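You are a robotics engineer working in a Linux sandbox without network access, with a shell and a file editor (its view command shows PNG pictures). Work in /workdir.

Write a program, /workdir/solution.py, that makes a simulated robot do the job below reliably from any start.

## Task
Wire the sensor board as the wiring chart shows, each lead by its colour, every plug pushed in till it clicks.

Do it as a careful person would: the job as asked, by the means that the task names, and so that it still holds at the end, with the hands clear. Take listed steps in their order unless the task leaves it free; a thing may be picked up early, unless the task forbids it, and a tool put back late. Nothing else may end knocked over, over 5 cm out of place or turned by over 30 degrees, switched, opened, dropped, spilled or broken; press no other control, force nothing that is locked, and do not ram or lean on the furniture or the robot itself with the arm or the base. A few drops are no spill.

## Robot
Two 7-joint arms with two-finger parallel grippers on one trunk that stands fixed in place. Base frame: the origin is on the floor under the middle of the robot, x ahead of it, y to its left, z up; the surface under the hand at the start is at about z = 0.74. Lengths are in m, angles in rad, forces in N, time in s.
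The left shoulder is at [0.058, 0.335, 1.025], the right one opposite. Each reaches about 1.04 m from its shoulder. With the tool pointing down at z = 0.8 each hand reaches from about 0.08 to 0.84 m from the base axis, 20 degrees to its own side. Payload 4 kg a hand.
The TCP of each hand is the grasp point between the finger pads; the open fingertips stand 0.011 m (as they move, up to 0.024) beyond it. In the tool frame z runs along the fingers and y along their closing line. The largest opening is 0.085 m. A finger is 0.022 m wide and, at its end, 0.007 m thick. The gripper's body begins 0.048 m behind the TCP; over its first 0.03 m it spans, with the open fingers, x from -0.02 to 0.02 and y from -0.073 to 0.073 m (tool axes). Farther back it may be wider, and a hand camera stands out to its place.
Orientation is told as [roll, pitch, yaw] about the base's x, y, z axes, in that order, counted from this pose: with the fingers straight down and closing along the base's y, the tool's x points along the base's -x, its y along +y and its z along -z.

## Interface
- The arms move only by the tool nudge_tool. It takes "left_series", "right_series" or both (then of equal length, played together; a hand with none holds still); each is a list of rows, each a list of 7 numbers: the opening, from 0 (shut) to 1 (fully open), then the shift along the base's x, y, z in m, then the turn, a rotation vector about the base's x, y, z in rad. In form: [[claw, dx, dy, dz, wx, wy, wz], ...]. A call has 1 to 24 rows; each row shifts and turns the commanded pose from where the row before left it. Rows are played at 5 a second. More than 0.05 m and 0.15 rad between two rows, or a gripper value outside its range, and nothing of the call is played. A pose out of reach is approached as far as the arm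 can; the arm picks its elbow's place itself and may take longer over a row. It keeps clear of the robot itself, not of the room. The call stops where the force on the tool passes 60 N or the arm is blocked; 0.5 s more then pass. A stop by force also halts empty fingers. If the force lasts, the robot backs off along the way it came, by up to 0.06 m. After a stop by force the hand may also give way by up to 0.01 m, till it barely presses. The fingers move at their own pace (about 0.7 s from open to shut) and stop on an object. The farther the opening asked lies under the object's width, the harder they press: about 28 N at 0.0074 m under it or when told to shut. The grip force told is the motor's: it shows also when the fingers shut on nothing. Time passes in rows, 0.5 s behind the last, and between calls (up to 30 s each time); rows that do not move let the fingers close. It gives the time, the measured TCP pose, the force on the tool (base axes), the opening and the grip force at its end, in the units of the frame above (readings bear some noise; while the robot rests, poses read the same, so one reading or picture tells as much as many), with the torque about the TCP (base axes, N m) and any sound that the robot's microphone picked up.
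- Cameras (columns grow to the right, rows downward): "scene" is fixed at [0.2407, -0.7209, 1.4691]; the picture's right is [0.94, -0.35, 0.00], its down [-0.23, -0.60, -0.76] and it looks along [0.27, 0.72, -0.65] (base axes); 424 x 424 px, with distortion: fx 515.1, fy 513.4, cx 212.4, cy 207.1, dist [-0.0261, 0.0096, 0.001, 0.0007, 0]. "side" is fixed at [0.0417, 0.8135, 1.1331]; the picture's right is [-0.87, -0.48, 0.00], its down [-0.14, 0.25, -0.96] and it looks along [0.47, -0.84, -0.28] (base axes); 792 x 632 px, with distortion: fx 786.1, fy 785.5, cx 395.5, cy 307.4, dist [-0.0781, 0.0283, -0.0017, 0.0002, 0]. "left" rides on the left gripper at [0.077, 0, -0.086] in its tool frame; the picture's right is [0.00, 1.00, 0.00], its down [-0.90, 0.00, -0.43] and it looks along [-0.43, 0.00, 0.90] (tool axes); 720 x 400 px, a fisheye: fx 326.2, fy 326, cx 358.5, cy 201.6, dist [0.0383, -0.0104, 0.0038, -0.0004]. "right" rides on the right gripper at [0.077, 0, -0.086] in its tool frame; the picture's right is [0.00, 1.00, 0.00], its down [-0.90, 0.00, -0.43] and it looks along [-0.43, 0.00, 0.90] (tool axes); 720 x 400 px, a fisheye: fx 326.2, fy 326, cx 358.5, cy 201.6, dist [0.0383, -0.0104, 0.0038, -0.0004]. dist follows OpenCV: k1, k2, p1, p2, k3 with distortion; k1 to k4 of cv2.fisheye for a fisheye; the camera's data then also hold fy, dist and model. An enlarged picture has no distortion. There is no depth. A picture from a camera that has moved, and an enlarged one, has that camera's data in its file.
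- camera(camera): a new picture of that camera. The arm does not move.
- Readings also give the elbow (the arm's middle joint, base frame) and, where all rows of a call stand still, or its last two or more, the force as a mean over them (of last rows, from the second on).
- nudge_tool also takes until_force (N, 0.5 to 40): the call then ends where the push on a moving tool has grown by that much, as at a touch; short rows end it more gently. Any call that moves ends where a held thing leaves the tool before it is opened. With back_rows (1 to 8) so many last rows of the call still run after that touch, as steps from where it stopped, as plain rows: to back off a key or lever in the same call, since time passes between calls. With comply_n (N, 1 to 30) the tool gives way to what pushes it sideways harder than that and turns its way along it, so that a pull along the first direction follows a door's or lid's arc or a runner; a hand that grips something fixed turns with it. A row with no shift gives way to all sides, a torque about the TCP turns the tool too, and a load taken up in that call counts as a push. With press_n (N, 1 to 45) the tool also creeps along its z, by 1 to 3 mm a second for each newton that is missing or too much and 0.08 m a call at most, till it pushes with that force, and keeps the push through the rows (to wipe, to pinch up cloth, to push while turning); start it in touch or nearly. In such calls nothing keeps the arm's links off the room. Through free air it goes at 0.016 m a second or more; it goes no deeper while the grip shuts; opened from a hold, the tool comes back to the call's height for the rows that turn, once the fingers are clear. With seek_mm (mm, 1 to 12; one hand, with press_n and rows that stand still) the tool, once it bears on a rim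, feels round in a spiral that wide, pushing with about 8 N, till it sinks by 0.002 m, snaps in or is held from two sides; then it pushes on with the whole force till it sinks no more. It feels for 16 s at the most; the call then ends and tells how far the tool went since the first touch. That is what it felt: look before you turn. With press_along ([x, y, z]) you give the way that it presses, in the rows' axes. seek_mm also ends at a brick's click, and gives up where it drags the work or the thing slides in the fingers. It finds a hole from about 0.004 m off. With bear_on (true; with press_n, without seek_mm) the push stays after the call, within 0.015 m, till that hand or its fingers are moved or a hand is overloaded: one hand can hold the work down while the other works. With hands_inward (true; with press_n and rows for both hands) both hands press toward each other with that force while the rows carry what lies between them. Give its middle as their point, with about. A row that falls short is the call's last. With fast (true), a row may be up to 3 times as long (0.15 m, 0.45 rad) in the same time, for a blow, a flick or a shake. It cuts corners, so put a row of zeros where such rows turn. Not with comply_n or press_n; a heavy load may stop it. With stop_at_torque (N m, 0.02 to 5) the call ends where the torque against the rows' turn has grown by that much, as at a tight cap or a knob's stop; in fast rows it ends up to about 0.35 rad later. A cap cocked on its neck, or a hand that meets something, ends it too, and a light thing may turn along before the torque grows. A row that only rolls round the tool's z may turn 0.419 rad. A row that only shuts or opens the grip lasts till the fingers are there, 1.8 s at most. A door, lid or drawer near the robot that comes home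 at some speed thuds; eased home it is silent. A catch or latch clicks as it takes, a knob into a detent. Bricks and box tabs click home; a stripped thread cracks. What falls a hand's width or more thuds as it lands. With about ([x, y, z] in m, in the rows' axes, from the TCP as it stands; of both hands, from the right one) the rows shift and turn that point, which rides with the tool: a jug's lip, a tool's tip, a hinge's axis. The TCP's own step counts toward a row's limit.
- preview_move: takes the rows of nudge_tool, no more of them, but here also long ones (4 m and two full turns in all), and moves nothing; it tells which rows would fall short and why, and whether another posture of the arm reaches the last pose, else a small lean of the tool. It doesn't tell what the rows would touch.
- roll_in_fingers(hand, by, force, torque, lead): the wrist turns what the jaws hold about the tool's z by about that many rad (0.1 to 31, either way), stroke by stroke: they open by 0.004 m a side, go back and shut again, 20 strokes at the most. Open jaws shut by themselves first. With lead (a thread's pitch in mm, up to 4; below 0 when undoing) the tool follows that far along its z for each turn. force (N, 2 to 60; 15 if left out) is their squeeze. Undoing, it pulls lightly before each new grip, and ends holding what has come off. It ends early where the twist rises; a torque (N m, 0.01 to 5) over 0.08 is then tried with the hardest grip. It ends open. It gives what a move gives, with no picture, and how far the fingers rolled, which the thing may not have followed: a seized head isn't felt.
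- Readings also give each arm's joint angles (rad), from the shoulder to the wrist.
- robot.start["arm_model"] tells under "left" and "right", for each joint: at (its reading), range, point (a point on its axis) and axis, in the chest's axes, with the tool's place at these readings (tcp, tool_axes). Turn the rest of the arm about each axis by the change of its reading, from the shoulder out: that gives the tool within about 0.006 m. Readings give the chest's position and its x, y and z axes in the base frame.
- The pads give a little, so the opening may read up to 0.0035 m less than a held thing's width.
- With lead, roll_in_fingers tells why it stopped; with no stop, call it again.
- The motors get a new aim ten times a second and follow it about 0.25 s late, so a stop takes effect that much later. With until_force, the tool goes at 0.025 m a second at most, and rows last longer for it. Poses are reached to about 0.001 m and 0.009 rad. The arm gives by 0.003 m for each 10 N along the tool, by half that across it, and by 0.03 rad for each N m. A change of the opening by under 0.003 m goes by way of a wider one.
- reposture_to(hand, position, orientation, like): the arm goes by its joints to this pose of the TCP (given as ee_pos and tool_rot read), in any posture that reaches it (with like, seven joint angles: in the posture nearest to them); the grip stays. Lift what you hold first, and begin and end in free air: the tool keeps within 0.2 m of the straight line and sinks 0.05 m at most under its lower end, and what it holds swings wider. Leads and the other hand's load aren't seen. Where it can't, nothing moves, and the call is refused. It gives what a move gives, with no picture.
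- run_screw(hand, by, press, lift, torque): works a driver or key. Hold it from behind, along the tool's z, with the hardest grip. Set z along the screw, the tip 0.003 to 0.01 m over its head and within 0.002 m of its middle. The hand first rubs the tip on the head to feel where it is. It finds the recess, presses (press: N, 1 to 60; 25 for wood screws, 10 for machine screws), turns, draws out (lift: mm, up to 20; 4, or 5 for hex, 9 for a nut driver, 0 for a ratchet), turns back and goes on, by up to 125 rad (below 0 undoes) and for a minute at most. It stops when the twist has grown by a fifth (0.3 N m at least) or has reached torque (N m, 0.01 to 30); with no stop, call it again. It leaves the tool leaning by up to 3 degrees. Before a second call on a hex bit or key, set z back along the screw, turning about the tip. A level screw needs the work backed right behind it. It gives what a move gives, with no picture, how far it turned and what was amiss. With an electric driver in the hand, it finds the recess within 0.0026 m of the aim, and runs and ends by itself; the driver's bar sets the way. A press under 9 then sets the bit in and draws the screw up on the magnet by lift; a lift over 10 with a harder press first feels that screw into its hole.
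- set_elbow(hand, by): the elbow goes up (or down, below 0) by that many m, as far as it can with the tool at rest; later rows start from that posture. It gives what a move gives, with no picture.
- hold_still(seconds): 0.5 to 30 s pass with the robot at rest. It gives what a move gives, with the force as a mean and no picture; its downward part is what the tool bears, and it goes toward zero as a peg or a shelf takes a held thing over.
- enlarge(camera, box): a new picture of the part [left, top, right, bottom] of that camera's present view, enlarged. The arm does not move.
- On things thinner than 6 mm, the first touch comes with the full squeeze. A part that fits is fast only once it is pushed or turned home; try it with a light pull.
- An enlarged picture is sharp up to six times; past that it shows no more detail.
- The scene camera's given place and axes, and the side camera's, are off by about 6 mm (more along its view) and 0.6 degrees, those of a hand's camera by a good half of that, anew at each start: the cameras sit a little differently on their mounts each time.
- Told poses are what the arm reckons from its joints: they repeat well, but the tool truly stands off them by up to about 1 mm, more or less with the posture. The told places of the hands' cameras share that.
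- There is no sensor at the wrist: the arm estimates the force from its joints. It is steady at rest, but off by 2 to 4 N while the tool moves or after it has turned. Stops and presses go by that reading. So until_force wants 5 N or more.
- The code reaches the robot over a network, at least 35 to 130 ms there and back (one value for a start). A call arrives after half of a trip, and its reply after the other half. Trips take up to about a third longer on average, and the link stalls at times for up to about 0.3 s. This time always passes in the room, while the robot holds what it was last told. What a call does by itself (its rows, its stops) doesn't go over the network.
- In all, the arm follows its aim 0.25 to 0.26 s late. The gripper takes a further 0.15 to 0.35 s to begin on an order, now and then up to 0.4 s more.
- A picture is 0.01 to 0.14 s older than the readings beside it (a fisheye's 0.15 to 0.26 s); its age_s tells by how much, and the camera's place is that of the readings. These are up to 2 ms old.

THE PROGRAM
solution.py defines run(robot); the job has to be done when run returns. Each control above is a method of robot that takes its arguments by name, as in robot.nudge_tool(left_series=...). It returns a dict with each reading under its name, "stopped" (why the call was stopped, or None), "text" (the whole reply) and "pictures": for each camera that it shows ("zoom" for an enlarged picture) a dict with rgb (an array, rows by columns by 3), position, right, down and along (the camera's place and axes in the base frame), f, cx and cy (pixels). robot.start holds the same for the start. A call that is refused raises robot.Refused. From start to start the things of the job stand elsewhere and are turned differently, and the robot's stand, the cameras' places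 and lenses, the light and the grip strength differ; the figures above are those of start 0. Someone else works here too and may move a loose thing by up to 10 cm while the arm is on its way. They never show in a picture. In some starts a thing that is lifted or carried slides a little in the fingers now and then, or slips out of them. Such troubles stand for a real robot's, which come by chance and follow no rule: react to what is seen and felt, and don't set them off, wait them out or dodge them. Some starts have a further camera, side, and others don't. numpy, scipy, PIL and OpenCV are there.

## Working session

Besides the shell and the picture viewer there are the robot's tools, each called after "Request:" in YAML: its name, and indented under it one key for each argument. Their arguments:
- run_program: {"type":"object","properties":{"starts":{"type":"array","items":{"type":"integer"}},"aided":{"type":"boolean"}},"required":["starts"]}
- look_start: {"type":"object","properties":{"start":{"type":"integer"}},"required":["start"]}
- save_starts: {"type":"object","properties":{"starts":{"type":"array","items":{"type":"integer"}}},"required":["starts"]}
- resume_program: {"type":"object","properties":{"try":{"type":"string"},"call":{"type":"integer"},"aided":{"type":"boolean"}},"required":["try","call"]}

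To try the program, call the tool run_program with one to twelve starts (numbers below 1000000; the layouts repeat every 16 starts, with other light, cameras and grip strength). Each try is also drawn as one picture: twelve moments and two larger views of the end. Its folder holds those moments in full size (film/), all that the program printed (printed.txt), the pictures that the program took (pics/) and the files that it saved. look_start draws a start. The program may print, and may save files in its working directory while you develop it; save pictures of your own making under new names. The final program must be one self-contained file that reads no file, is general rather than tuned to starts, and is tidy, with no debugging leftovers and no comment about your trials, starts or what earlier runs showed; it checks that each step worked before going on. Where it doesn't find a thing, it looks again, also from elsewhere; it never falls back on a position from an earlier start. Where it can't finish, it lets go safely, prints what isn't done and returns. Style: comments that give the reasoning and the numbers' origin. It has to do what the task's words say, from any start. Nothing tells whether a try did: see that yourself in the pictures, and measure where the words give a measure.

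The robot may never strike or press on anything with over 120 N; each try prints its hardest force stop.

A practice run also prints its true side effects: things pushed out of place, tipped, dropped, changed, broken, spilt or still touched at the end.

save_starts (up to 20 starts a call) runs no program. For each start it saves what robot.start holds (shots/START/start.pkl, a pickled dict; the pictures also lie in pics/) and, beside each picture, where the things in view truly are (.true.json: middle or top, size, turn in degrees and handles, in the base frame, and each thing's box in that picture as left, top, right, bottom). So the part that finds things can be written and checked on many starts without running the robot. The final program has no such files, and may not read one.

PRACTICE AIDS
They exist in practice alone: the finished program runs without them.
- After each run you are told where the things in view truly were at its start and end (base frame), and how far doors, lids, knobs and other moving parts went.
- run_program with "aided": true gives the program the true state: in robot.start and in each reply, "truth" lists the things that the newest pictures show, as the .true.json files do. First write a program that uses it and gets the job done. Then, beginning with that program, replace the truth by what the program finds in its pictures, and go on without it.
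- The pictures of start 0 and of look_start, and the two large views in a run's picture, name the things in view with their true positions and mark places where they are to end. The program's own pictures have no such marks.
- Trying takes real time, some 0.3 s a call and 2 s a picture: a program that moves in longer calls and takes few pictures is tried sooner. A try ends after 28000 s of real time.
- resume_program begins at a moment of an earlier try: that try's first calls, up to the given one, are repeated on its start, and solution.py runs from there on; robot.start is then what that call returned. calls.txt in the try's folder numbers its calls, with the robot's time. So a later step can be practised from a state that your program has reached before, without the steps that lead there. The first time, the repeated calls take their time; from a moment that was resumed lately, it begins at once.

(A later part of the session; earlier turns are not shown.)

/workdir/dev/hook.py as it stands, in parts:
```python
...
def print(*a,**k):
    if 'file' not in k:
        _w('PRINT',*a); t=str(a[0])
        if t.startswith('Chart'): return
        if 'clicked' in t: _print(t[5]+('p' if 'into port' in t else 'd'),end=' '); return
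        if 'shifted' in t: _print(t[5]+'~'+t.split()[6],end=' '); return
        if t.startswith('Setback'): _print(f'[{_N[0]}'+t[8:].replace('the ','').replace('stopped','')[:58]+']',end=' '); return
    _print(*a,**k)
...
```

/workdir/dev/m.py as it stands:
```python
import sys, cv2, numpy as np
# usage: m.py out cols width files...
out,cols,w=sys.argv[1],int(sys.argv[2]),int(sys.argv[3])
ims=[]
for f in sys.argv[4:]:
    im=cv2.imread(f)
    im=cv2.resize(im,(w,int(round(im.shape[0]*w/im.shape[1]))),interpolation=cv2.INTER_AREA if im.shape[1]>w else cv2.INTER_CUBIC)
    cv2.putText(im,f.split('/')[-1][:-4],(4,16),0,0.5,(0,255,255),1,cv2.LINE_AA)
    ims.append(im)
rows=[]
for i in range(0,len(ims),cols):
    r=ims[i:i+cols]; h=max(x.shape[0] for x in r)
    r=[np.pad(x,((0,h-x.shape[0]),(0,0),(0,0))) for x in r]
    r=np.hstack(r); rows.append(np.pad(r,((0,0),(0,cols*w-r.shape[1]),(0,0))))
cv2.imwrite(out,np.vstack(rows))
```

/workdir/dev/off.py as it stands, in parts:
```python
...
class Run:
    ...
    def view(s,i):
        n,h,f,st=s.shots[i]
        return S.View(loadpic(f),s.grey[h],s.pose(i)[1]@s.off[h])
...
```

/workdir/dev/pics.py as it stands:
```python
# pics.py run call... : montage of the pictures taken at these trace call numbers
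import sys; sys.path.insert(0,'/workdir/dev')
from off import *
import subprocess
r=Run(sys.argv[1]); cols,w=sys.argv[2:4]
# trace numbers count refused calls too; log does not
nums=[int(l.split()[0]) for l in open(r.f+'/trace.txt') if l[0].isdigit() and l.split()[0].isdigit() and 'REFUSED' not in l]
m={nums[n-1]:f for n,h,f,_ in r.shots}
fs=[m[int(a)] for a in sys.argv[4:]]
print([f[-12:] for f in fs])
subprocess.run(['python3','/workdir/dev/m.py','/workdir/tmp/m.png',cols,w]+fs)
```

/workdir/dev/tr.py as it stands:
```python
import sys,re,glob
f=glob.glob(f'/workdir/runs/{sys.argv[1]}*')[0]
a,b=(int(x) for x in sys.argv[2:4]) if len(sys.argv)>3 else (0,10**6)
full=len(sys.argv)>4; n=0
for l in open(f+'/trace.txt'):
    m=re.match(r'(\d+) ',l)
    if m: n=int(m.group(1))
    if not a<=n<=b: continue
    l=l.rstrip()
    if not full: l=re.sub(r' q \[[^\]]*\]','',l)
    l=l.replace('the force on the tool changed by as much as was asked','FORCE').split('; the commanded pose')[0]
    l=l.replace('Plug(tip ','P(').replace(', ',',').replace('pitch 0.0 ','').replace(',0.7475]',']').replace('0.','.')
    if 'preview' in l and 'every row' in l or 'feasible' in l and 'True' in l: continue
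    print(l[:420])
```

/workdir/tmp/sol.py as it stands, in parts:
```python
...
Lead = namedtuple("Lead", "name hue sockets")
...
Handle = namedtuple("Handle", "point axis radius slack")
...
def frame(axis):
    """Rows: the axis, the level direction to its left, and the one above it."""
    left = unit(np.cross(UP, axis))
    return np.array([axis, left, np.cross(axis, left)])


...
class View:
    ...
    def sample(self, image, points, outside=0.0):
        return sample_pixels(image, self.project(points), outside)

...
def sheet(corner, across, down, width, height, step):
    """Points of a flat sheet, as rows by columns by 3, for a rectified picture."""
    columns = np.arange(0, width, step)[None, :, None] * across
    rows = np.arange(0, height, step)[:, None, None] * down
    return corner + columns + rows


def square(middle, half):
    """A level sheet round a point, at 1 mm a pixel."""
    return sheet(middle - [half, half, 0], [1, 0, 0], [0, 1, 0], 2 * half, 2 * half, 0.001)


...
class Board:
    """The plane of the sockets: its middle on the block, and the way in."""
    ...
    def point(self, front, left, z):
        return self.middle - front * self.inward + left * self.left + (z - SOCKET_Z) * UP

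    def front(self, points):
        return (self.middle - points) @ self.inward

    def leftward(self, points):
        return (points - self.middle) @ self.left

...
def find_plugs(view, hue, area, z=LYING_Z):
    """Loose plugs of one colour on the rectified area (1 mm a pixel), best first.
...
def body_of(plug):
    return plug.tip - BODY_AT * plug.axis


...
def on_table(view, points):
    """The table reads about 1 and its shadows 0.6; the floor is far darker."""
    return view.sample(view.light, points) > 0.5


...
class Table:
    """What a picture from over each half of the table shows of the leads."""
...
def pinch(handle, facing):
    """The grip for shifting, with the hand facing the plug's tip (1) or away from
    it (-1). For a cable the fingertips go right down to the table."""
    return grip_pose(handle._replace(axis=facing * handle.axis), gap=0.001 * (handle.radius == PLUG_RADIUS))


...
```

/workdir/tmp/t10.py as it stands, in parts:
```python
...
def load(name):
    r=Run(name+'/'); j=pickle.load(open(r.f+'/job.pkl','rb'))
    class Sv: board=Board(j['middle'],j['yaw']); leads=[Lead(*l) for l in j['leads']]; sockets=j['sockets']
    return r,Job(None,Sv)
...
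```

View /workdir/tmp/m.png

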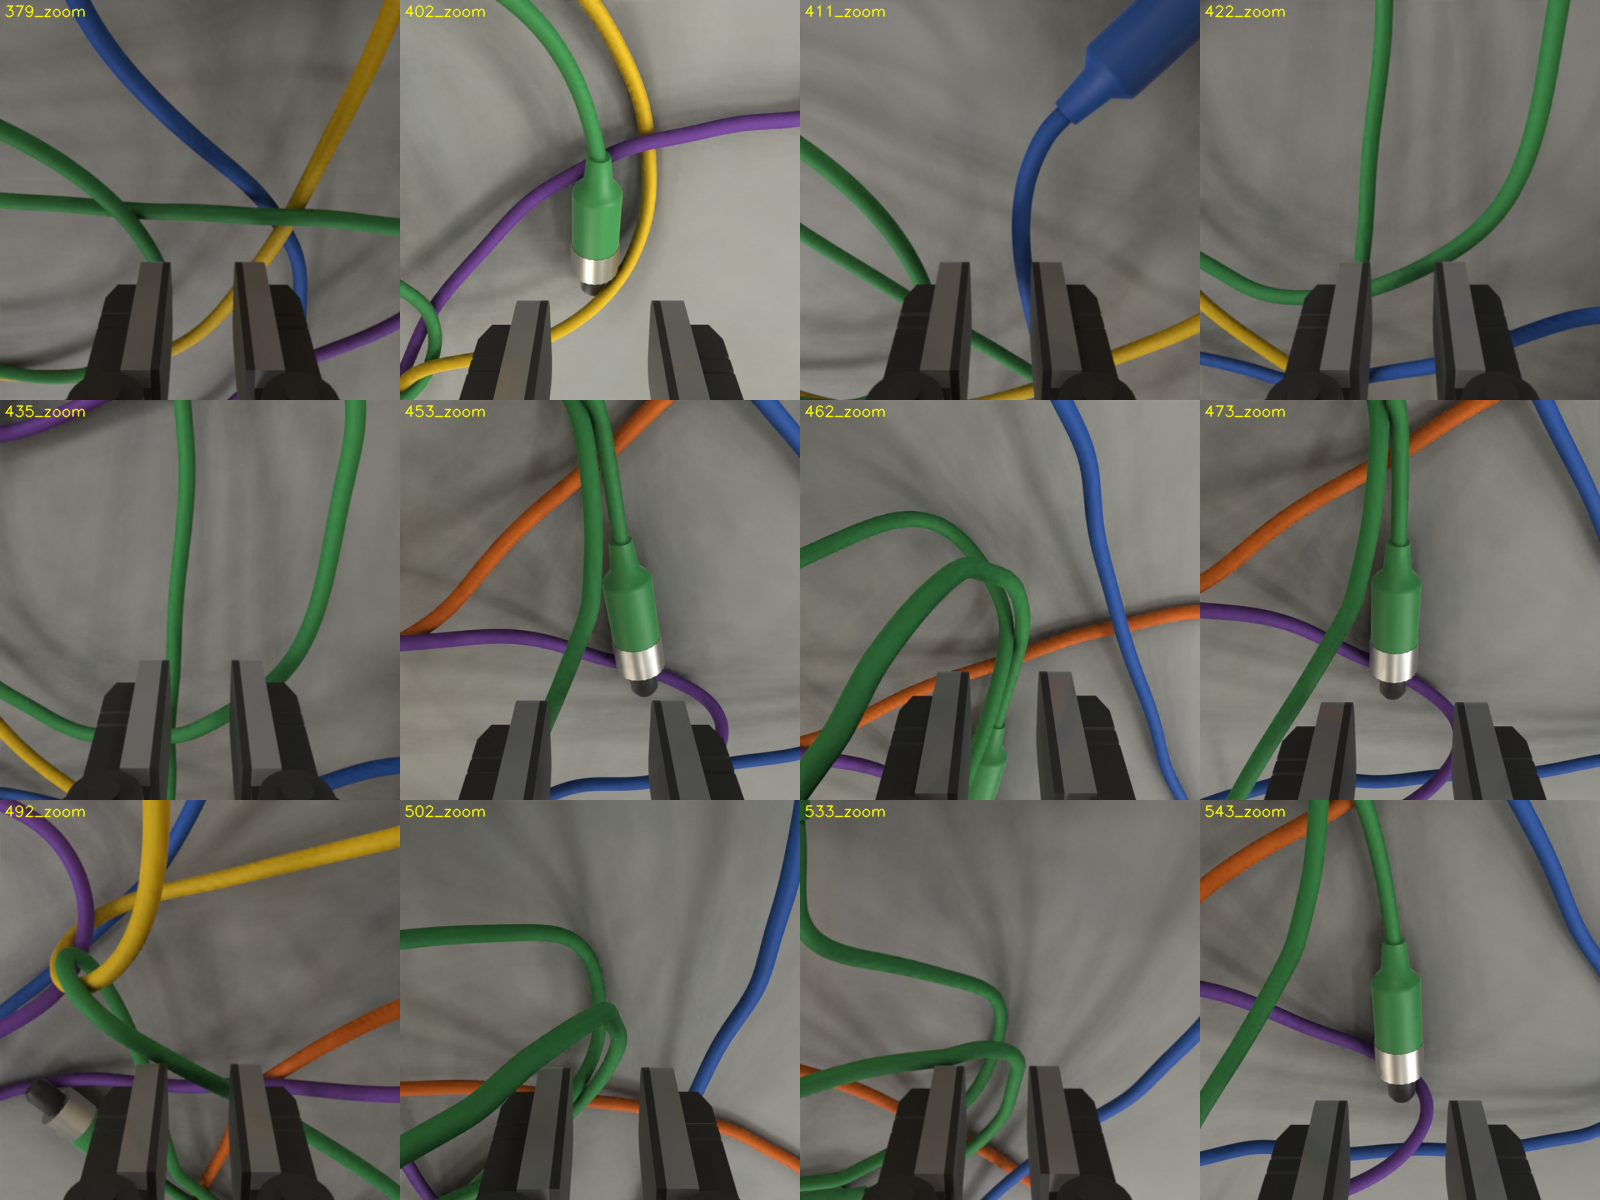

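```bash
cd /workdir && sed -i "s/.replace('0.','.')/;l=re.sub(r'(?<![0-9])0\\\\.','.',l)/" dev/tr.py && python3 dev/tr.py 013_start3 55 100 | grep -v "previe" | cut -c1-200; python3 dev/pics.py 013_start3 2 720 $(grep "camer" runs/013_start3/trace.txt | awk '$1>15 && $1<95 {printf "%s ",$1}')
```

```text
55 camera l
   > table 1: 57/171/-54 96/144/-48 | 3: 201/28/-66 162/42/-72 | 4: 46/-40/18 | 5: 256/-142/72 215/-155/84 | 6: 256/178/-120
## check_seated []
## plug_in [left,lead 1,P([.5703,.1437] yaw -54 sc .95),port 1]
56 nudge r t128 [.3207,-.5606,1.1001] [-.0,-.0,.0] F [.1,.0,-2.4] op .0853
58 nudge l t131 [.5479,.1705,.8214] [.15,-.0,-.94] F [.1,-1.2,1.6] op .0215
59 enlarge l
   > fit_lying_plug  = P([.5727,.1446] yaw -56 sc 1.00)
   > clutter [.0,.0,.0]
60 nudge l t134 [.5506,.1714,.7887] [.2,-.0,-.99] F [.2,-1.7,1.8] op .0197
61 nudge l t135 [.5506,.1705,.7666] [.2,-.0,-.99] F [1.2,-.8,2.8] op .0197
62 nudge l t136 [.5507,.1708,.7666] [.2,-.0,-.99] F [1.3,-.8,2.8] op .0157
63 nudge l t139 [.5433,.17,.7664] [.0,-.18,-.98] F [-.1,-2.2,.0] op .0157
## squeeze [left,lead 1,H([.546,.167] yaw -56 s .034)]
64 nudge l t140 [.5433,.1702,.7662] [.0,-.18,-.98] F [-.3,-2.4,-.1] op .0148
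65 nudge l t144 [.5108,.0838,.8237] [-.0,-.18,.01] F [.1,2.3,-.7] op .0148
66 enlarge l
   > fit_held_plug  = P([.5479,.0846,.8035] yaw 1 pitch -3.3 sc .91)
   > sockets [(1.0,-.2,.93)]
67 nudge l t146 [.5647,.084,.808] [.0,-.24,-.0] F [.1,1.9,-1.7] op .0148
68 nudge l t148 [.5824,.0848,.8075] [.0,-.23,-.01] F [-1.9,.9,-.6] op .0148 heard: snap stopped in row 9 (left hand): FORCE
PRINT lead 1: clicked into port 1.
69 nudge l t150 [.5829,.0842,.8083] [.0,-.24,-.01] F [-.4,.8,-.2] op .0215
70 nudge l t152 [.5514,.085,.9366] [.0,-.24,-.01] F [-.9,-.7,-.8] op .0215
71 nudge l t154 [.3643,.1586,1.0635] [.0,-.0,.01] F [1.3,-.4,-.7] op .0853
72 camera l
73 nudge r t158 [.365,-.1618,1.0638] [-.0,.0,.0] F [-.4,.0,-2.2] op .0853
74 camera r
   > table 1: 70/89/-30 | 3: 200/28/-66 161/43/-66 | 4: 45/-40/18 8/-412/-24 | 5: 256/-142/66 214/-154/84 | 6: 258/176/-120
## check_seated []
## plug_in [right,lead 1,P([.5666,.0716] yaw -30 sc .94),the device for port 1]
75 nudge l t163 [.3197,.5598,1.1009] [-.0,-.0,-.0] F [.8,-2.0,.2] op .0853
77 nudge r t166 [.5335,.0901,.8212] [.0,-.19,-.52] F [1.5,.3,-2.4] op .0223
78 enlarge r
   > fit_lying_plug  = P([.5686,.0754] yaw -28 sc .85)
   > clutter [.0,.0,.0]
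79 nudge r t168 [.5355,.0933,.7892] [.0,-.19,-.48] F [1.1,.7,-3.1] op .0223
80 nudge r t169 [.5352,.0926,.7657] [.0,-.19,-.49] F [-.8,.2,2.0] op .0223
## squeeze [right,lead 1,H([.539,.091] yaw -28 s .034)]
81 nudge r t170 [.5353,.0926,.7659] [.0,-.19,-.49] F [-.8,.0,1.6] op .0148
82 nudge r t175 [.5116,-.191,.8235] [-.0,-.18,.0] F [-2.5,-.6,1.6] op .0148 heard: pop
83 enlarge r
   > fit_held_plug  = P([.5489,-.1911,.8036] yaw -0 pitch -3.5 sc .81)
   > sockets [(.4,.5,.94)]
84 nudge r t177 [.5661,-.1903,.8074] [.0,-.25,.01] F [-2.6,.4,1.6] op .0148
85 nudge r t179 [.5832,-.1901,.8072] [-.0,-.24,.01] F [-.7,-2.2,-1.6] op .0148 heard: snap stopped in row 9 (right hand): FORCE
PRINT lead 1: clicked into the device for port 1.
86 nudge r t181 [.5835,-.1898,.8086] [.0,-.25,.01] F [-.2,-1.2,-.7] op .0212
87 nudge r t182 [.5517,-.191,.9366] [.0,-.25,.01] F [1.0,-.7,-1.5] op .0212
88 nudge r t185 [.3659,-.1606,1.0638] [-.0,.0,.01] F [2.6,-1.5,-.3] op .0853
89 camera r
90 nudge l t188 [.3646,.159,1.0647] [-.0,-.0,.01] F [-.5,.7,-1.0] op .0853
91 camera l
   > table 1: 23/-90/36 | 3: 201/27/-66 159/37/-66 | 4: 44/-42/18 | 5: 256/-142/66 212/-155/84 | 6: 257/176/-120
## check_seated []
92 nudge r t193 [.3206,-.5596,1.1006] [.0,-.0,-.0] F [1.2,-.2,-.3] op .0853
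93 nudge l t196 [.5234,.0841,.914] [.0,-.42,-.0] F [.5,1.6,-.1] op .0853
94 camera l
PRINT lead 1: has come out of port 1.
## shift [lead 1,P([.6121,-.0708] yaw 36 sc .96)]
95 nudge l t199 [.3201,.5595,1.0993] [-.0,.0,.0] F [1.0,-1.7,.0] op .0853
97 nudge r t204 [.5208,-.1568,.818] [-.0,.0,.48] F [.2,-.8,1.5] op .0148
98 enlarge r
   > clutter [.0,.0,.0,.0,.0,.0]
99 nudge r t205 [.5189,-.1518,.7855] [.0,.0,.38] F [.3,-.4,2.7] op .0148
100 nudge r t207 [.5189,-.1527,.7643] [.0,-.0,.38] F [.0,.1,1.1] op .0148
## squeeze [right,lead 1,H([.519,-.153] yaw 21 s .129)]
['22_right.png', '025_left.png', '47_right.png', '050_left.png', '69_right.png', '072_left.png', '092_left.png', '95_right.png', '13_right.png', '115_left.png', '119_left.png']
```

View /workdir/tmp/m.png

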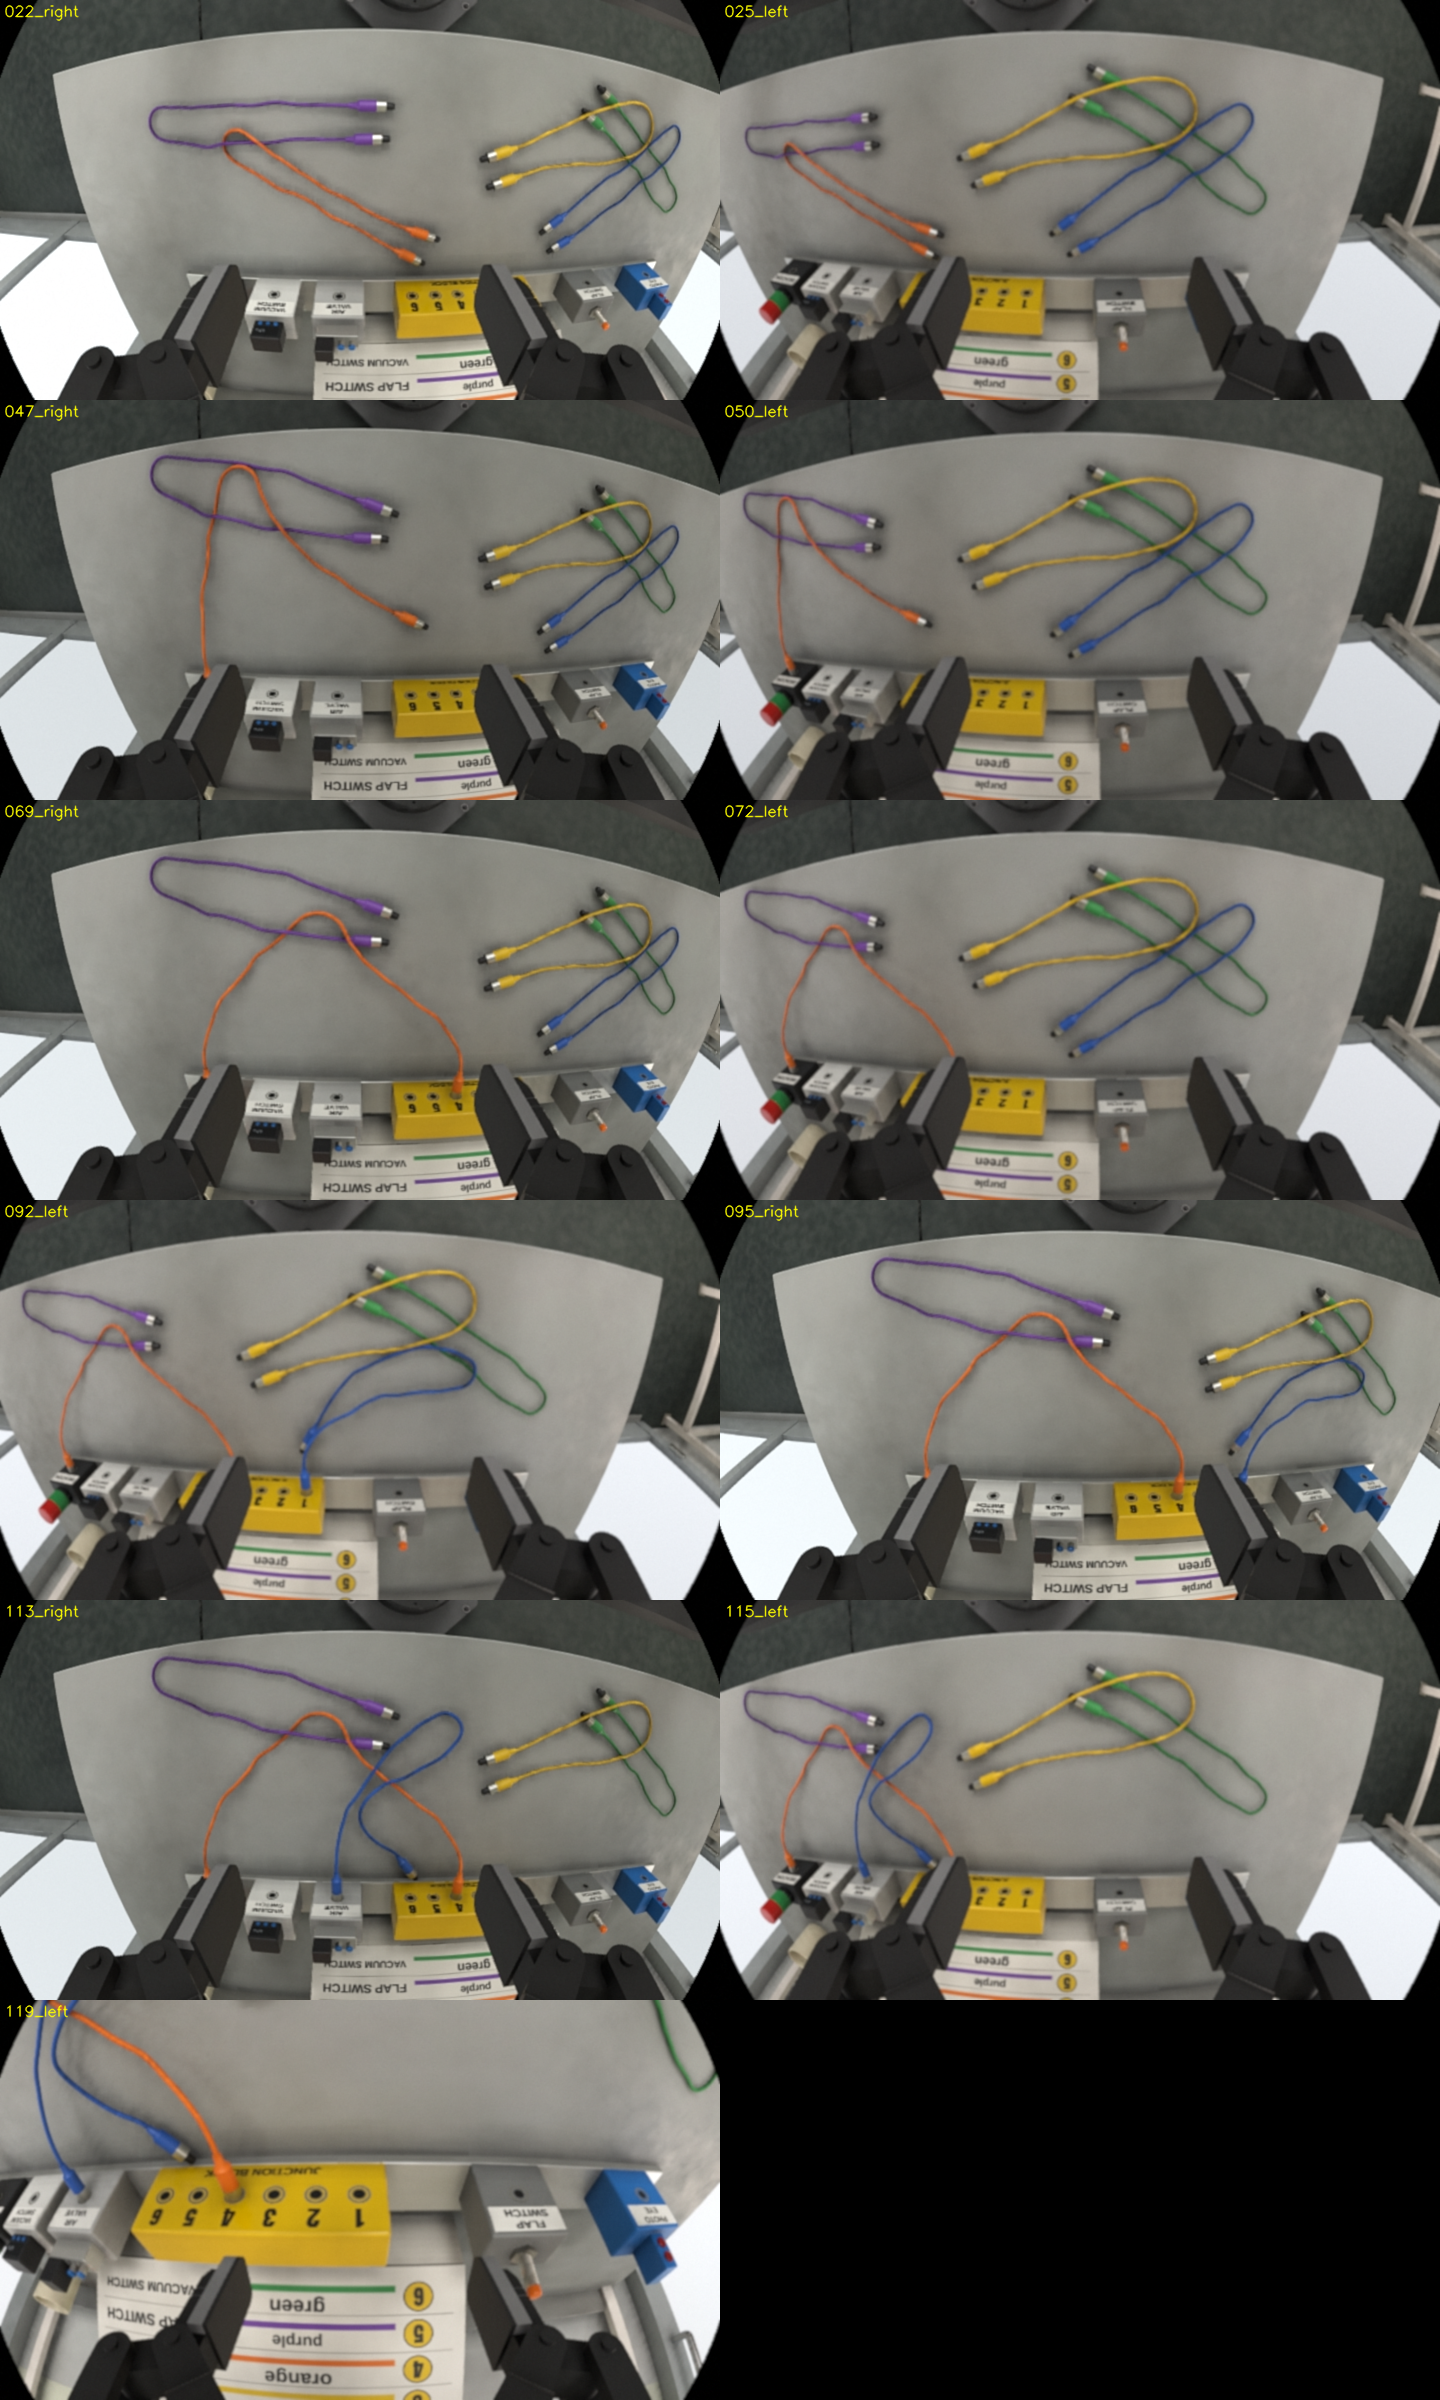

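```bash
cd /workdir && for r in "0 150 158" "0 180 188" "1 127 158" "3 198 215" "3 266 271"; do set -- $r; echo "== $1"; python3 dev/tr.py 013_start$1/ $2 $3 | grep -v "previe\|camera\|check_seat\|recover\|op .085" | cut -c1-190; done
```

```text
== 0
== 0
== 1
== 3
== 3Traceback (most recent call last):
  File "/workdir/dev/tr.py", line 5, in <module>
    for l in open(f+'/trace.txt'):
             ~~~~^^^^^^^^^^^^^^^^
FileNotFoundError: [Errno 2] No such file or directory: '/workdir/runs/013_start0/film/trace.txt'
Traceback (most recent call last):
  File "/workdir/dev/tr.py", line 5, in <module>
    for l in open(f+'/trace.txt'):
             ~~~~^^^^^^^^^^^^^^^^
FileNotFoundError: [Errno 2] No such file or directory: '/workdir/runs/013_start0/film/trace.txt'
Traceback (most recent call last):
  File "/workdir/dev/tr.py", line 5, in <module>
    for l in open(f+'/trace.txt'):
             ~~~~^^^^^^^^^^^^^^^^
FileNotFoundError: [Errno 2] No such file or directory: '/workdir/runs/013_start1/film/trace.txt'
Traceback (most recent call last):
  File "/workdir/dev/tr.py", line 5, in <module>
    for l in open(f+'/trace.txt'):
             ~~~~^^^^^^^^^^^^^^^^
FileNotFoundError: [Errno 2] No such file or directory: '/workdir/runs/013_start3/film/trace.txt'
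Traceback (most recent call last):
  File "/workdir/dev/tr.py", line 5, in <module>
    for l in open(f+'/trace.txt'):
             ~~~~^^^^^^^^^^^^^^^^
FileNotFoundError: [Errno 2] No such file or directory: '/workdir/runs/013_start3/film/trace.txt'
```

```bash
cd /workdir && sed -i "s#^f=glob.*#f=f'/workdir/runs/{sys.argv[1]}'#" dev/tr.py && sed -i "s#s.f=sorted(glob.*\[0\].rstrip('/');#s.f='/workdir/runs/'+folder.rstrip('/');#" dev/off.py && for r in "0 150 158" "0 180 188" "1 127 158" "3 198 215" "3 266 271"; do set -- $r; echo "== $1"; python3 dev/tr.py 013_start$1 $2 $3 | grep -v "previe\|camera\|check_seat\|recover\|op .085" | cut -c1-190; done
```

```text
== 0
150 nudge r t321 [.2005,.1129,.7661] [.0,-.18,-3.02] F [-.3,1.7,-.1] op .0149
151 nudge r t326 [.3927,-.2035,.8546] [-.0,-.26,2.29] F [-.1,1.8,-1.6] op .0149
152 nudge r t331 [.4579,-.2846,.8264] [-.0,-.42,.0] F [1.6,1.4,-4.1] op .0149
153 nudge r t332 [.4579,-.2847,.8266] [-.0,-.42,.0] F [1.4,1.2,-4.3] op .0149
154 enlarge r
   > fit_held_plug  = P([.5018,-.2846,.8054] yaw 0 pitch .9 sc .95)
   > sockets [(-.0,.1,.89)]
155 nudge r t334 [.512,-.2851,.8118] [.0,-.4,-.01] F [-.3,-.1,-5.1] op .0149
156 nudge r t337 [.5304,-.2844,.8115] [-.0,-.38,-.0] F [.3,-.4,2.7] op .0133 stopped in row 9 (right hand): FORCE
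157 nudge r t338 [.5029,-.2853,.8103] [.0,-.4,-.01] F [1.5,1.6,-.2] op .0 stopped in row 4 (right hand): the held thing left the tool
PRINT Setback: the right hand was stopped: stopped in row 4 (right hand): the held thing left the tool
158 nudge r t340 [.503,-.2851,.8106] [.0,-.4,-.01] F [1.4,1.3,-.2] op .0059
== 0
   > table 1: 276/-53/90 7/108/-30 | 3: 208/-150/-66 188/-203/-96 | 4: 12/1/162 25/-407/-12 | 5: 290/-23/102 260/-43/114
## shift [lead 3,P([.367,-.1802] yaw -66 sc .99)]
183 nudge l t387 [.4104,.0307,.8181] [.0,-.0,-1.69] F [7.3,.1,-2.6] op .0143
184 enlarge l
   > clutter [3.38,5.89,1.5,10.34,13.19,.82]
185 nudge l t388 [.412,.0396,.7862] [-.0,-.0,-1.84] F [6.4,.4,.0] op .0143
186 nudge l t390 [.4128,.0391,.7684] [.0,-.0,-1.84] F [-.2,4.4,8.9] op .0149
PRINT Setback: the fingers met something on their way down.
187 nudge l t392 [.4127,.0391,.7694] [-.0,-.0,-1.84] F [2.4,.7,-1.7] op .0217
188 nudge l t394 [.3928,.0389,.894] [.0,-.0,-1.84] F [2.8,.3,-2.0] op .0217
== 1
   > table 1: 198/37/36 | 3: 160/37/-108 192/50/-102 | 4: 49/-41/30 180/-132/-138 | 5: 232/-112/102 211/-121/96
## shift [lead 3,P([.512,-.0834] yaw -102 sc .99)]
128 nudge r t259 [.3205,-.5594,1.0996] [.0,-.0,.0] F [.4,.1,-1.1] op .0847
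130 nudge l t263 [.5346,-.0146,.8189] [.0,.0,-1.81] F [-1.2,-1.5,-.1] op .0144
131 enlarge l
   > clutter [.0,.14,.0,1.9,.0,10.0]
132 nudge l t264 [.5323,-.0117,.7851] [.0,.0,-1.83] F [-1.5,-1.7,.2] op .0144
133 nudge l t266 [.534,-.0124,.769] [.0,.0,-1.83] F [-1.6,3.2,9.0] op .0144
PRINT Setback: the fingers met something on their way down.
134 nudge l t269 [.5342,-.0122,.7711] [.0,.0,-1.83] F [-1.1,1.8,.9] op .0204
135 nudge l t271 [.5122,-.0116,.894] [.0,-.0,-1.83] F [.7,1.0,-1.3] op .0204
PRINT Setback: the left hand fell short of its goal.
136 nudge l t273 [.492,-.0114,1.0239] [.0,-.0,-1.83] F [.7,.3,-.2] op .0204
139 nudge r t280 [.4662,-.2615,1.0638] [-.0,-.0,.0] F [1.2,.2,.4] op .0847
   > table 3: 164/41/-108 190/50/-108 | 4: 47/-41/24 179/-131/-144 | 5: 229/-117/96 206/-174/108
## shift [lead 3,P([.5101,-.0817] yaw -108 sc .99)]
141 nudge r t285 [.3203,-.5594,1.0997] [.0,.0,-.0] F [.1,1.1,-.3] op .0847
143 nudge l t289 [.5383,.0053,.8175] [.0,.0,-1.76] F [2.0,1.2,-.1] op .0141
144 enlarge l
   > clutter [.0,.0,.0,.0,.14,.0]
145 nudge l t290 [.5373,.007,.7852] [-.0,-.0,-1.78] F [-1.6,-.4,1.2] op .0141
146 nudge l t292 [.5387,.0067,.7684] [.0,-.0,-1.78] F [2.5,3.4,6.7] op .0144
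PRINT Setback: the fingers met something on their way down.
147 nudge l t294 [.5386,.0065,.7687] [.0,-.0,-1.78] F [2.1,1.9,-1.7] op .0211
148 nudge l t295 [.5172,.0074,.8948] [.0,-.0,-1.78] F [.6,.3,-2.6] op .0211
151 nudge r t302 [.4661,-.2616,1.0636] [.0,.0,-.0] F [-.3,1.2,-.7] op .0847
   > table 1: 225/-92/-42 174/-159/150 | 3: 163/42/-108 190/49/-102 | 4: 49/-42/30 31/1/30 | 5: 225/-118/90
## shift [lead 3,P([.514,-.0844] yaw -102 sc .97)]
153 nudge r t308 [.3209,-.5589,1.0997] [.0,.0,-.0] F [-1.0,1.9,.4] op .0847
155 nudge l t312 [.5399,.0091,.8181] [.0,.0,-1.76] F [1.7,.2,.0] op .0144
156 enlarge l
   > clutter [.0,.0,.0,.0,.0,.0]
157 nudge l t313 [.5383,.0109,.7856] [-.0,.0,-1.79] F [1.1,1.4,-2.0] op .0144
158 nudge l t314 [.5408,.0106,.7684] [.0,.0,-1.79] F [-.4,3.3,9.5] op .0144
PRINT Setback: the fingers met something on their way down.
== 3
200 nudge l t392 [.4291,.3074,.8183] [-.0,-.0,-1.85] F [-1.1,-6.2,3.5] op .0148
201 enlarge l
   > clutter [.0,.0,.0,.0,.0,.55]
202 nudge l t394 [.4347,.3049,.7856] [-.0,.0,-1.8] F [-1.0,-5.3,4.8] op .0148
203 nudge l t396 [.4359,.3044,.7673] [.0,-.0,-1.8] F [-1.2,.9,8.2] op .0148
PRINT Setback: the fingers met something on their way down.
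204 nudge l t398 [.4358,.3044,.7681] [.0,-.0,-1.8] F [-.5,-.5,-1.2] op .0209
205 nudge l t400 [.4152,.305,.8943] [.0,.0,-1.8] F [.5,.4,-4.2] op .0209
   > table 3: 35/37/0 16/401/18 | 4: 52/-42/24 9/-412/-24 | 5: 256/-142/66 211/-154/84 | 6: 215/176/-102 224/198/-102
## shift [lead 6,P([.3762,.1642] yaw -102 sc .79)]
212 nudge l t415 [.4322,.3146,.8185] [-.0,.0,-1.98] F [-.2,.1,-1.3] op .0139
213 enlarge l
   > clutter [.0,.0,.0,.55,.0,2.47]
214 nudge l t417 [.4386,.3119,.7851] [-.0,.0,-1.95] F [-.1,1.3,-.9] op .0139
215 nudge l t418 [.4385,.3127,.767] [.01,-.0,-1.95] F [1.6,-.2,9.3] op .0145
PRINT Setback: the fingers met something on their way down.
== 3
268 nudge l t520 [.3977,.2825,.8177] [.0,.0,-1.82] F [-1.4,-5.7,2.7] op .0145
269 enlarge l
   > clutter [.28,.0,2.08,.0,.0,3.43]
270 nudge l t522 [.4008,.2797,.7861] [-.0,.0,-1.8] F [-1.4,-5.6,3.8] op .0145
271 nudge l t524 [.4013,.2798,.7672] [.0,.0,-1.8] F [-.4,-.3,9.1] op .0145
PRINT Setback: the fingers met something on their way down.
```

```bash
cd /workdir && python3 dev/pics.py 013_start1 3 330 131 144 156; cp tmp/m.png tmp/m1.png; python3 dev/pics.py 013_start3 3 330 78 201 269; cp tmp/m.png tmp/m2.png;  python3 dev/pics.py 013_start0 3 330 154 184 125; cp tmp/m.png tmp/m3.png; python3 dev/pics.py 013_start14 3 330 23 88 171;  python3 -c "
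import cv2,numpy as np
cv2.imwrite('tmp/m.png',np.vstack([cv2.imread(f'tmp/{n}.png') for n in ('m1','m2','m3','m')]))"
```

```text
['161_zoom.png', '176_zoom.png', '189_zoom.png']
['099_zoom.png', '238_zoom.png', '311_zoom.png']
['185_zoom.png', '218_zoom.png', '153_zoom.png']
['030_zoom.png', '110_zoom.png', '203_zoom.png']
```

View /workdir/tmp/m.png

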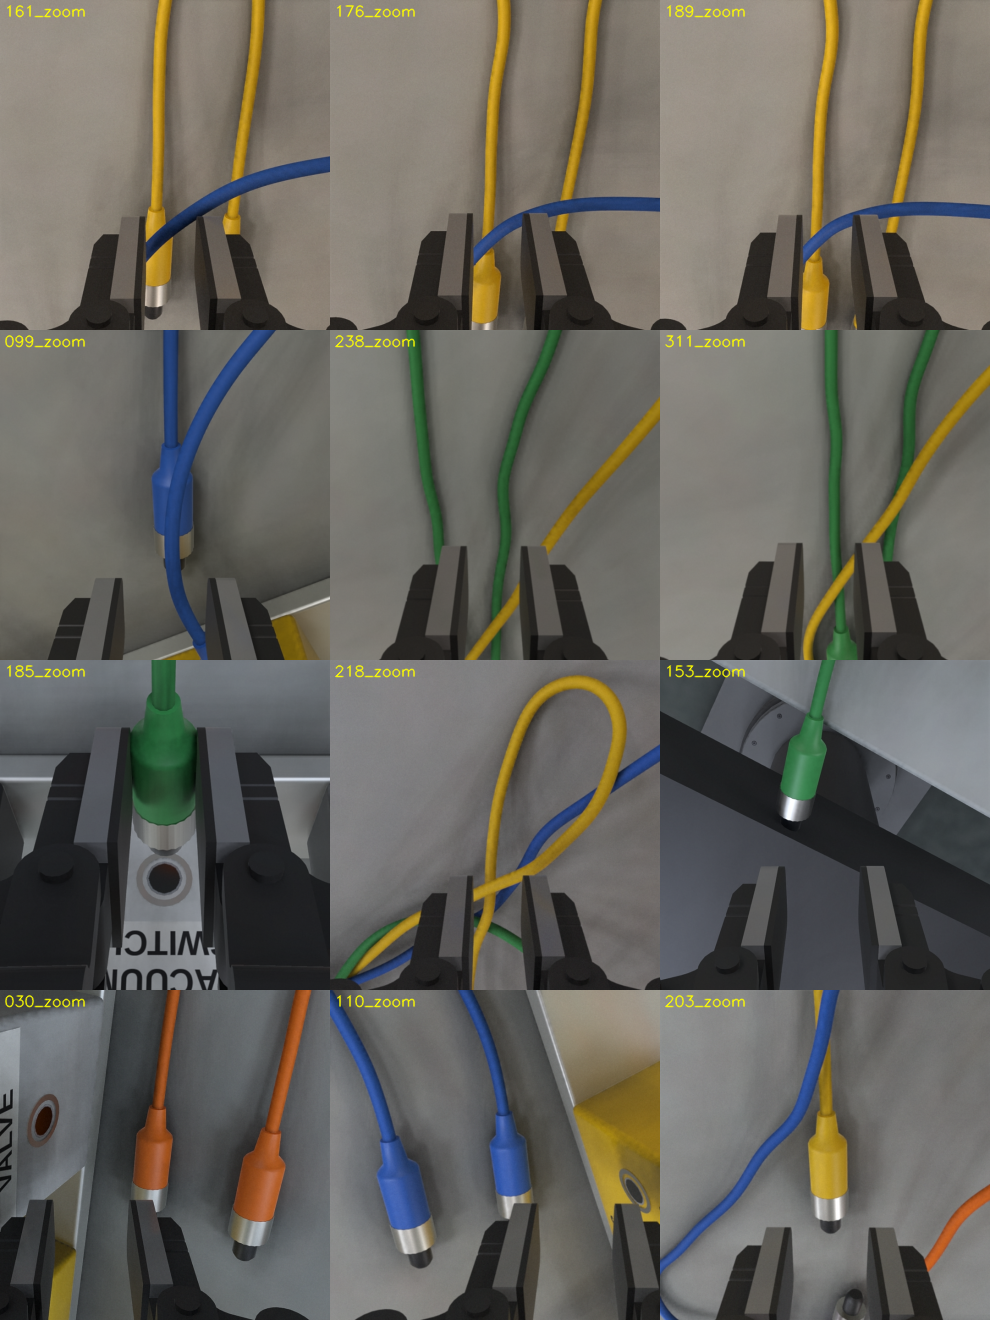

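```bash
cd /workdir
cp -r src old/src_v2 && grep -n "def find_sockets" -A42 src/c_board.py && grep -n "shows(" src/*.py
```

```text
59:def find_sockets(view, board, around, half_width, half_height):
60-    """Sockets in a window of the board's plane, as (point, score), best first."""
61-    step, rim = 0.0005, 0.011
62-    corner = around + (half_width + rim) * board.left + (half_height + rim) * UP
63-    points = sheet(corner, -board.left, -UP, 2 * (half_width + rim), 2 * (half_height + rim), step)
64-    face = np.log(view.sample(view.value, points, 1.0) + 0.1).astype(np.float32)
65-    score = roundness(face, step)
66-    # The hole is darker than what lies round it.
67-    score[cv2.blur(face, (9, 9)) > cv2.blur(face, (37, 37))] = 0
68-    peaks = (score == ndimage.maximum_filter(score, 31)) & (score > 0.76)
69-    edge = int(rim / step)
70-    found = []
71-    for row, column in np.argwhere(peaks[edge:-edge, edge:-edge]) + edge:
72-        lines = (score[row, column - 1:column + 2], score[row - 1:row + 2, column])
73-        right, down = ((a - c) / (2 * (a - 2 * b + c) - 1e-9) for a, b, c in lines)
74-        found.append((points[row, column] - step * (right * board.left + down * UP), score[row, column]))
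75-    return sorted(found, key=lambda f: -f[1])
76-
77-
78-def sockets_in_view(view, board, left, half_width, half_height):
79-    """Sockets seen from above; their known height gives their depth."""
80-    found = find_sockets(view, board, board.point(0, left, SOCKET_Z), half_width, half_height)
81-    return [view.on_plane(view.project(point), SOCKET_Z * UP, UP) for point, _ in found]
82-
83-
84-def pick_ports(points):
85-    """Six of the points that stand in a row at the ports' pitch, left to right."""
86-    points = np.array(points).reshape(-1, 3)
87-    for first in points:
88-        for last in points[points[:, 1] < first[1]]:
89-            if abs(np.linalg.norm(last - first) / (PORT_COUNT - 1) - PORT_PITCH) < 0.0015:
90-                apart = np.linalg.norm(np.linspace(first, last, PORT_COUNT)[:, None] - points, axis=2)
91-                if apart.min(1).max() < 0.003:
92-                    return points[apart.argmin(1)]
93-    return None
94-
95-
96-# ---------------------------------------------------------------- reading
97-
98-def runs_of(flags):
99-    edges = np.flatnonzero(np.diff(np.r_[0, flags.astype(int), 0]))
100-    return list(zip(edges[::2], edges[1::2]))
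101-
src/b_view.py:51:    def shows(self, points):
src/c_board.py:191:            name = word_picture(ink_of(view, print_area)) if view.shows(print_area).all() else None
```

```bash
cd /workdir && cat > tmp/ov.py <<'E'
import sys,re,pickle; sys.path[:0]=['/workdir/dev','/workdir/tmp']
from off import *
def steps(name):
    """yield (run, board, leads, sockets, plugged, views, callno) for each overview"""
    r=Run(name); j=pickle.load(open(r.f+'/job.pkl','rb'))
    board=S.Board(j['middle'],j['yaw']); leads=[S.Lead(*l) for l in j['leads']]
    lines=open(r.f+'/trace.txt').read().split('\n')
    nums=[int(l.split()[0]) for l in lines if l[:1].isdigit() and l.split()[0].isdigit() and 'REFUSED' not in l]
    idx={nums[n-1]:i for i,(n,h,f,_) in enumerate(r.shots)}
    plugged=set(); cams=[]
    r.idx=idx
    for l in lines:
        m=re.match(r'(\d+) camera',l)
        if m: cams.append(int(m.group(1)))
        m=re.match(r'PRINT .*clicked into (.*)\.',l)
        if m: plugged.add(m.group(1))
        m=re.match(r'PRINT .*come out of (.*)\.',l)
        if m: plugged.discard(m.group(1))
        if l.startswith('   > table'):
            yield r,board,leads,j['sockets'],set(plugged),(lambda c=cams[-2:]:[r.view(idx[x]) for x in c]),cams[-1]
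E
cat > tmp/t11.py <<'E'
from ov import *
from multiprocessing import Pool
def go(name):
    out=[]
    for k,(r,board,leads,sockets,plugged,views,n) in enumerate(steps(name)):
        if k%2: continue
        vs=views(); area=S.sheet(board.point(0.42,0.65,S.CABLE_Z),-board.left,board.inward,1.3,0.405,0.001)
        for lead in leads:
            free=sum(s not in plugged for s in lead.sockets)
            c=[]
            for vi,v in enumerate(vs):
                cols=np.abs(board.leftward(area[0])-board.leftward(v.origin))<1.2*(v.origin[2]-.74)
                c+=[(vi,p) for p in S.find_plugs(v,lead.hue,area[:,cols]) if S.on_table(v,S.square(S.body_of(p),.025)).mean()>.4]
            for vi,p in c:
                both=any(vj!=vi and np.linalg.norm(S.body_of(p)-S.body_of(q))<.012 and p.axis@q.axis>.9 for vj,q in c)
                out.append((name,n,lead.name[-1],free,both,round(p.score,2),round(board.front(S.body_of(p))*1000),round(board.leftward(S.body_of(p))*1000)))
    return out
if __name__=='__main__':
    o=sum(Pool(4).map(go,['013_start0','013_start1','013_start3','013_start14']),[])
    pickle.dump(o,open('/workdir/tmp/o.pkl','wb'))
    bins=np.arange(.6,1.06,.05)
    for t,f in (('done leads, both',lambda x:x[3]==0 and x[4]),('done, single',lambda x:x[3]==0 and not x[4]),('open both',lambda x:x[3]>0 and x[4]),('open single',lambda x:x[3]>0 and not x[4])):
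        print(t,np.histogram([x[5] for x in o if f(x)],bins)[0])
    print([x[1:] for x in o if x[3]==0 and x[5]>.8][:30])
E
cd tmp && time python3 t11.py; nproc
```

```text
done leads, both [ 6 19  7  2  4  2  7  1  0]
done, single [89 93 49 44 27 36 17  1  0]
open both [  8  31  27  20  57 102 120 138   0]
open single [26 36 26 14 13  4  0  2  0]
[(87, '4', 0, False, np.float64(0.81), 17, -406), (120, '4', 0, False, np.float64(0.81), 12, 1), (142, '4', 0, False, np.float64(0.85), 13, -407), (127, '4', 0, False, np.float64(0.82), 180, -132), (248, '3', 0, False, np.float64(0.83), 30, 36), (283, '3', 0, False, np.float64(0.86), 29, 37), (283, '3', 0, False, np.float64(0.82), 41, 4), (55, '4', 0, False, np.float64(0.9), 46, -40), (91, '1', 0, True, np.float64(0.96), 23, -90), (91, '4', 0, False, np.float64(0.91), 44, -42), (127, '4', 0, False, np.float64(0.87), 48, -42), (153, '4', 0, False, np.float64(0.9), 45, -42), (178, '4', 0, False, np.float64(0.88), 49, -42), (209, '3', 0, False, np.float64(0.85), 35, 37), (209, '4', 0, False, np.float64(0.83), 52, -42), (230, '3', 0, False, np.float64(0.82), 35, 37), (230, '4', 0, False, np.float64(0.91), 48, -42), (265, '3', 0, False, np.float64(0.84), 32, 38), (265, '4', 0, False, np.float64(0.92), 44, -40), (286, '3', 0, False, np.float64(0.86), 31, 39), (286, '4', 0, False, np.float64(0.88), 45, -40), (311, '3', 0, False, np.float64(0.85), 30, 39), (311, '4', 0, False, np.float64(0.9), 44, -40), (339, '3', 0, False, np.float64(0.85), 34, 37), (339, '4', 0, False, np.float64(0.84), 40, -39), (359, '3', 0, False, np.float64(0.84), 33, 35), (359, '4', 0, False, np.float64(0.82), 47, -39), (382, '3', 0, False, np.float64(0.84), 34, 36), (382, '4', 0, False, np.float64(0.82), 44, -40), (408, '4', 0, False, np.float64(0.87), 44, -39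)]
2
real	1m46.212s
user	3m26.537s
sys	0m1.075s
```

```bash
cd /workdir/tmp && cat > t12.py <<'E'
from ov import *
import random
o=pickle.load(open('/workdir/tmp/o.pkl','rb'))
random.seed(1)
sel=[x for x in o if x[3]==0 and x[5]>.76]
seen=set(); u=[]
for x in sel:
    k=(x[0],x[2],x[6]//25,x[7]//25)
    if k not in seen: seen.add(k); u.append(x)
sel2=[x for x in o if x[3]>0 and .62<x[5]<.88]; random.shuffle(sel2); u2=[]
for x in sel2:
    k=(x[0],x[2],x[6]//25,x[7]//25)
    if k not in seen: seen.add(k); u2.append(x)
u=u[:20]+u2[:40]
tiles={}
for name in set(x[0] for x in u):
    for r,board,leads,sockets,plugged,views,n in steps(name):
        xs=[x for x in u if x[0]==name and x[1]==n]
        if not xs: continue
        vs=views()
        for x in xs:
            lead=[l for l in leads if l.name[-1]==x[2]][0]; c=board.point(x[6]/1000,x[7]/1000,S.LYING_Z)
            ps=[(p,v) for v in vs for p in S.find_plugs(v,lead.hue,S.square(c,.03))]
            if not ps: continue
            p,v=min(ps,key=lambda q:abs(q[0].score-x[5])+20*np.linalg.norm(S.body_of(q[0])-c))
            ax=S.frame(p.axis); sh=S.sheet(p.tip+.012*ax[0]+.025*ax[1],-ax[1],-ax[0],.05,.09,.0005)
            im=np.dstack([v.sample(v.picture['rgb'][...,k],sh) for k in (2,1,0)]).astype(np.uint8).copy()
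            im=cv2.convertScaleAbs(im,alpha=1.3)
            cv2.putText(im,f'{x[3]} {int(x[4])} {p.score:.2f}',(2,175),0,.45,(255,255,255),1); tiles[x]=im
t=[tiles[x] for x in u if x in tiles]
while len(t)%15: t.append(0*t[0])
cv2.imwrite('m.png',np.vstack([np.hstack(t[i:i+15]) for i in range(0,len(t),15)]))
E
python3 t12.py
```

```text
(no output)
```

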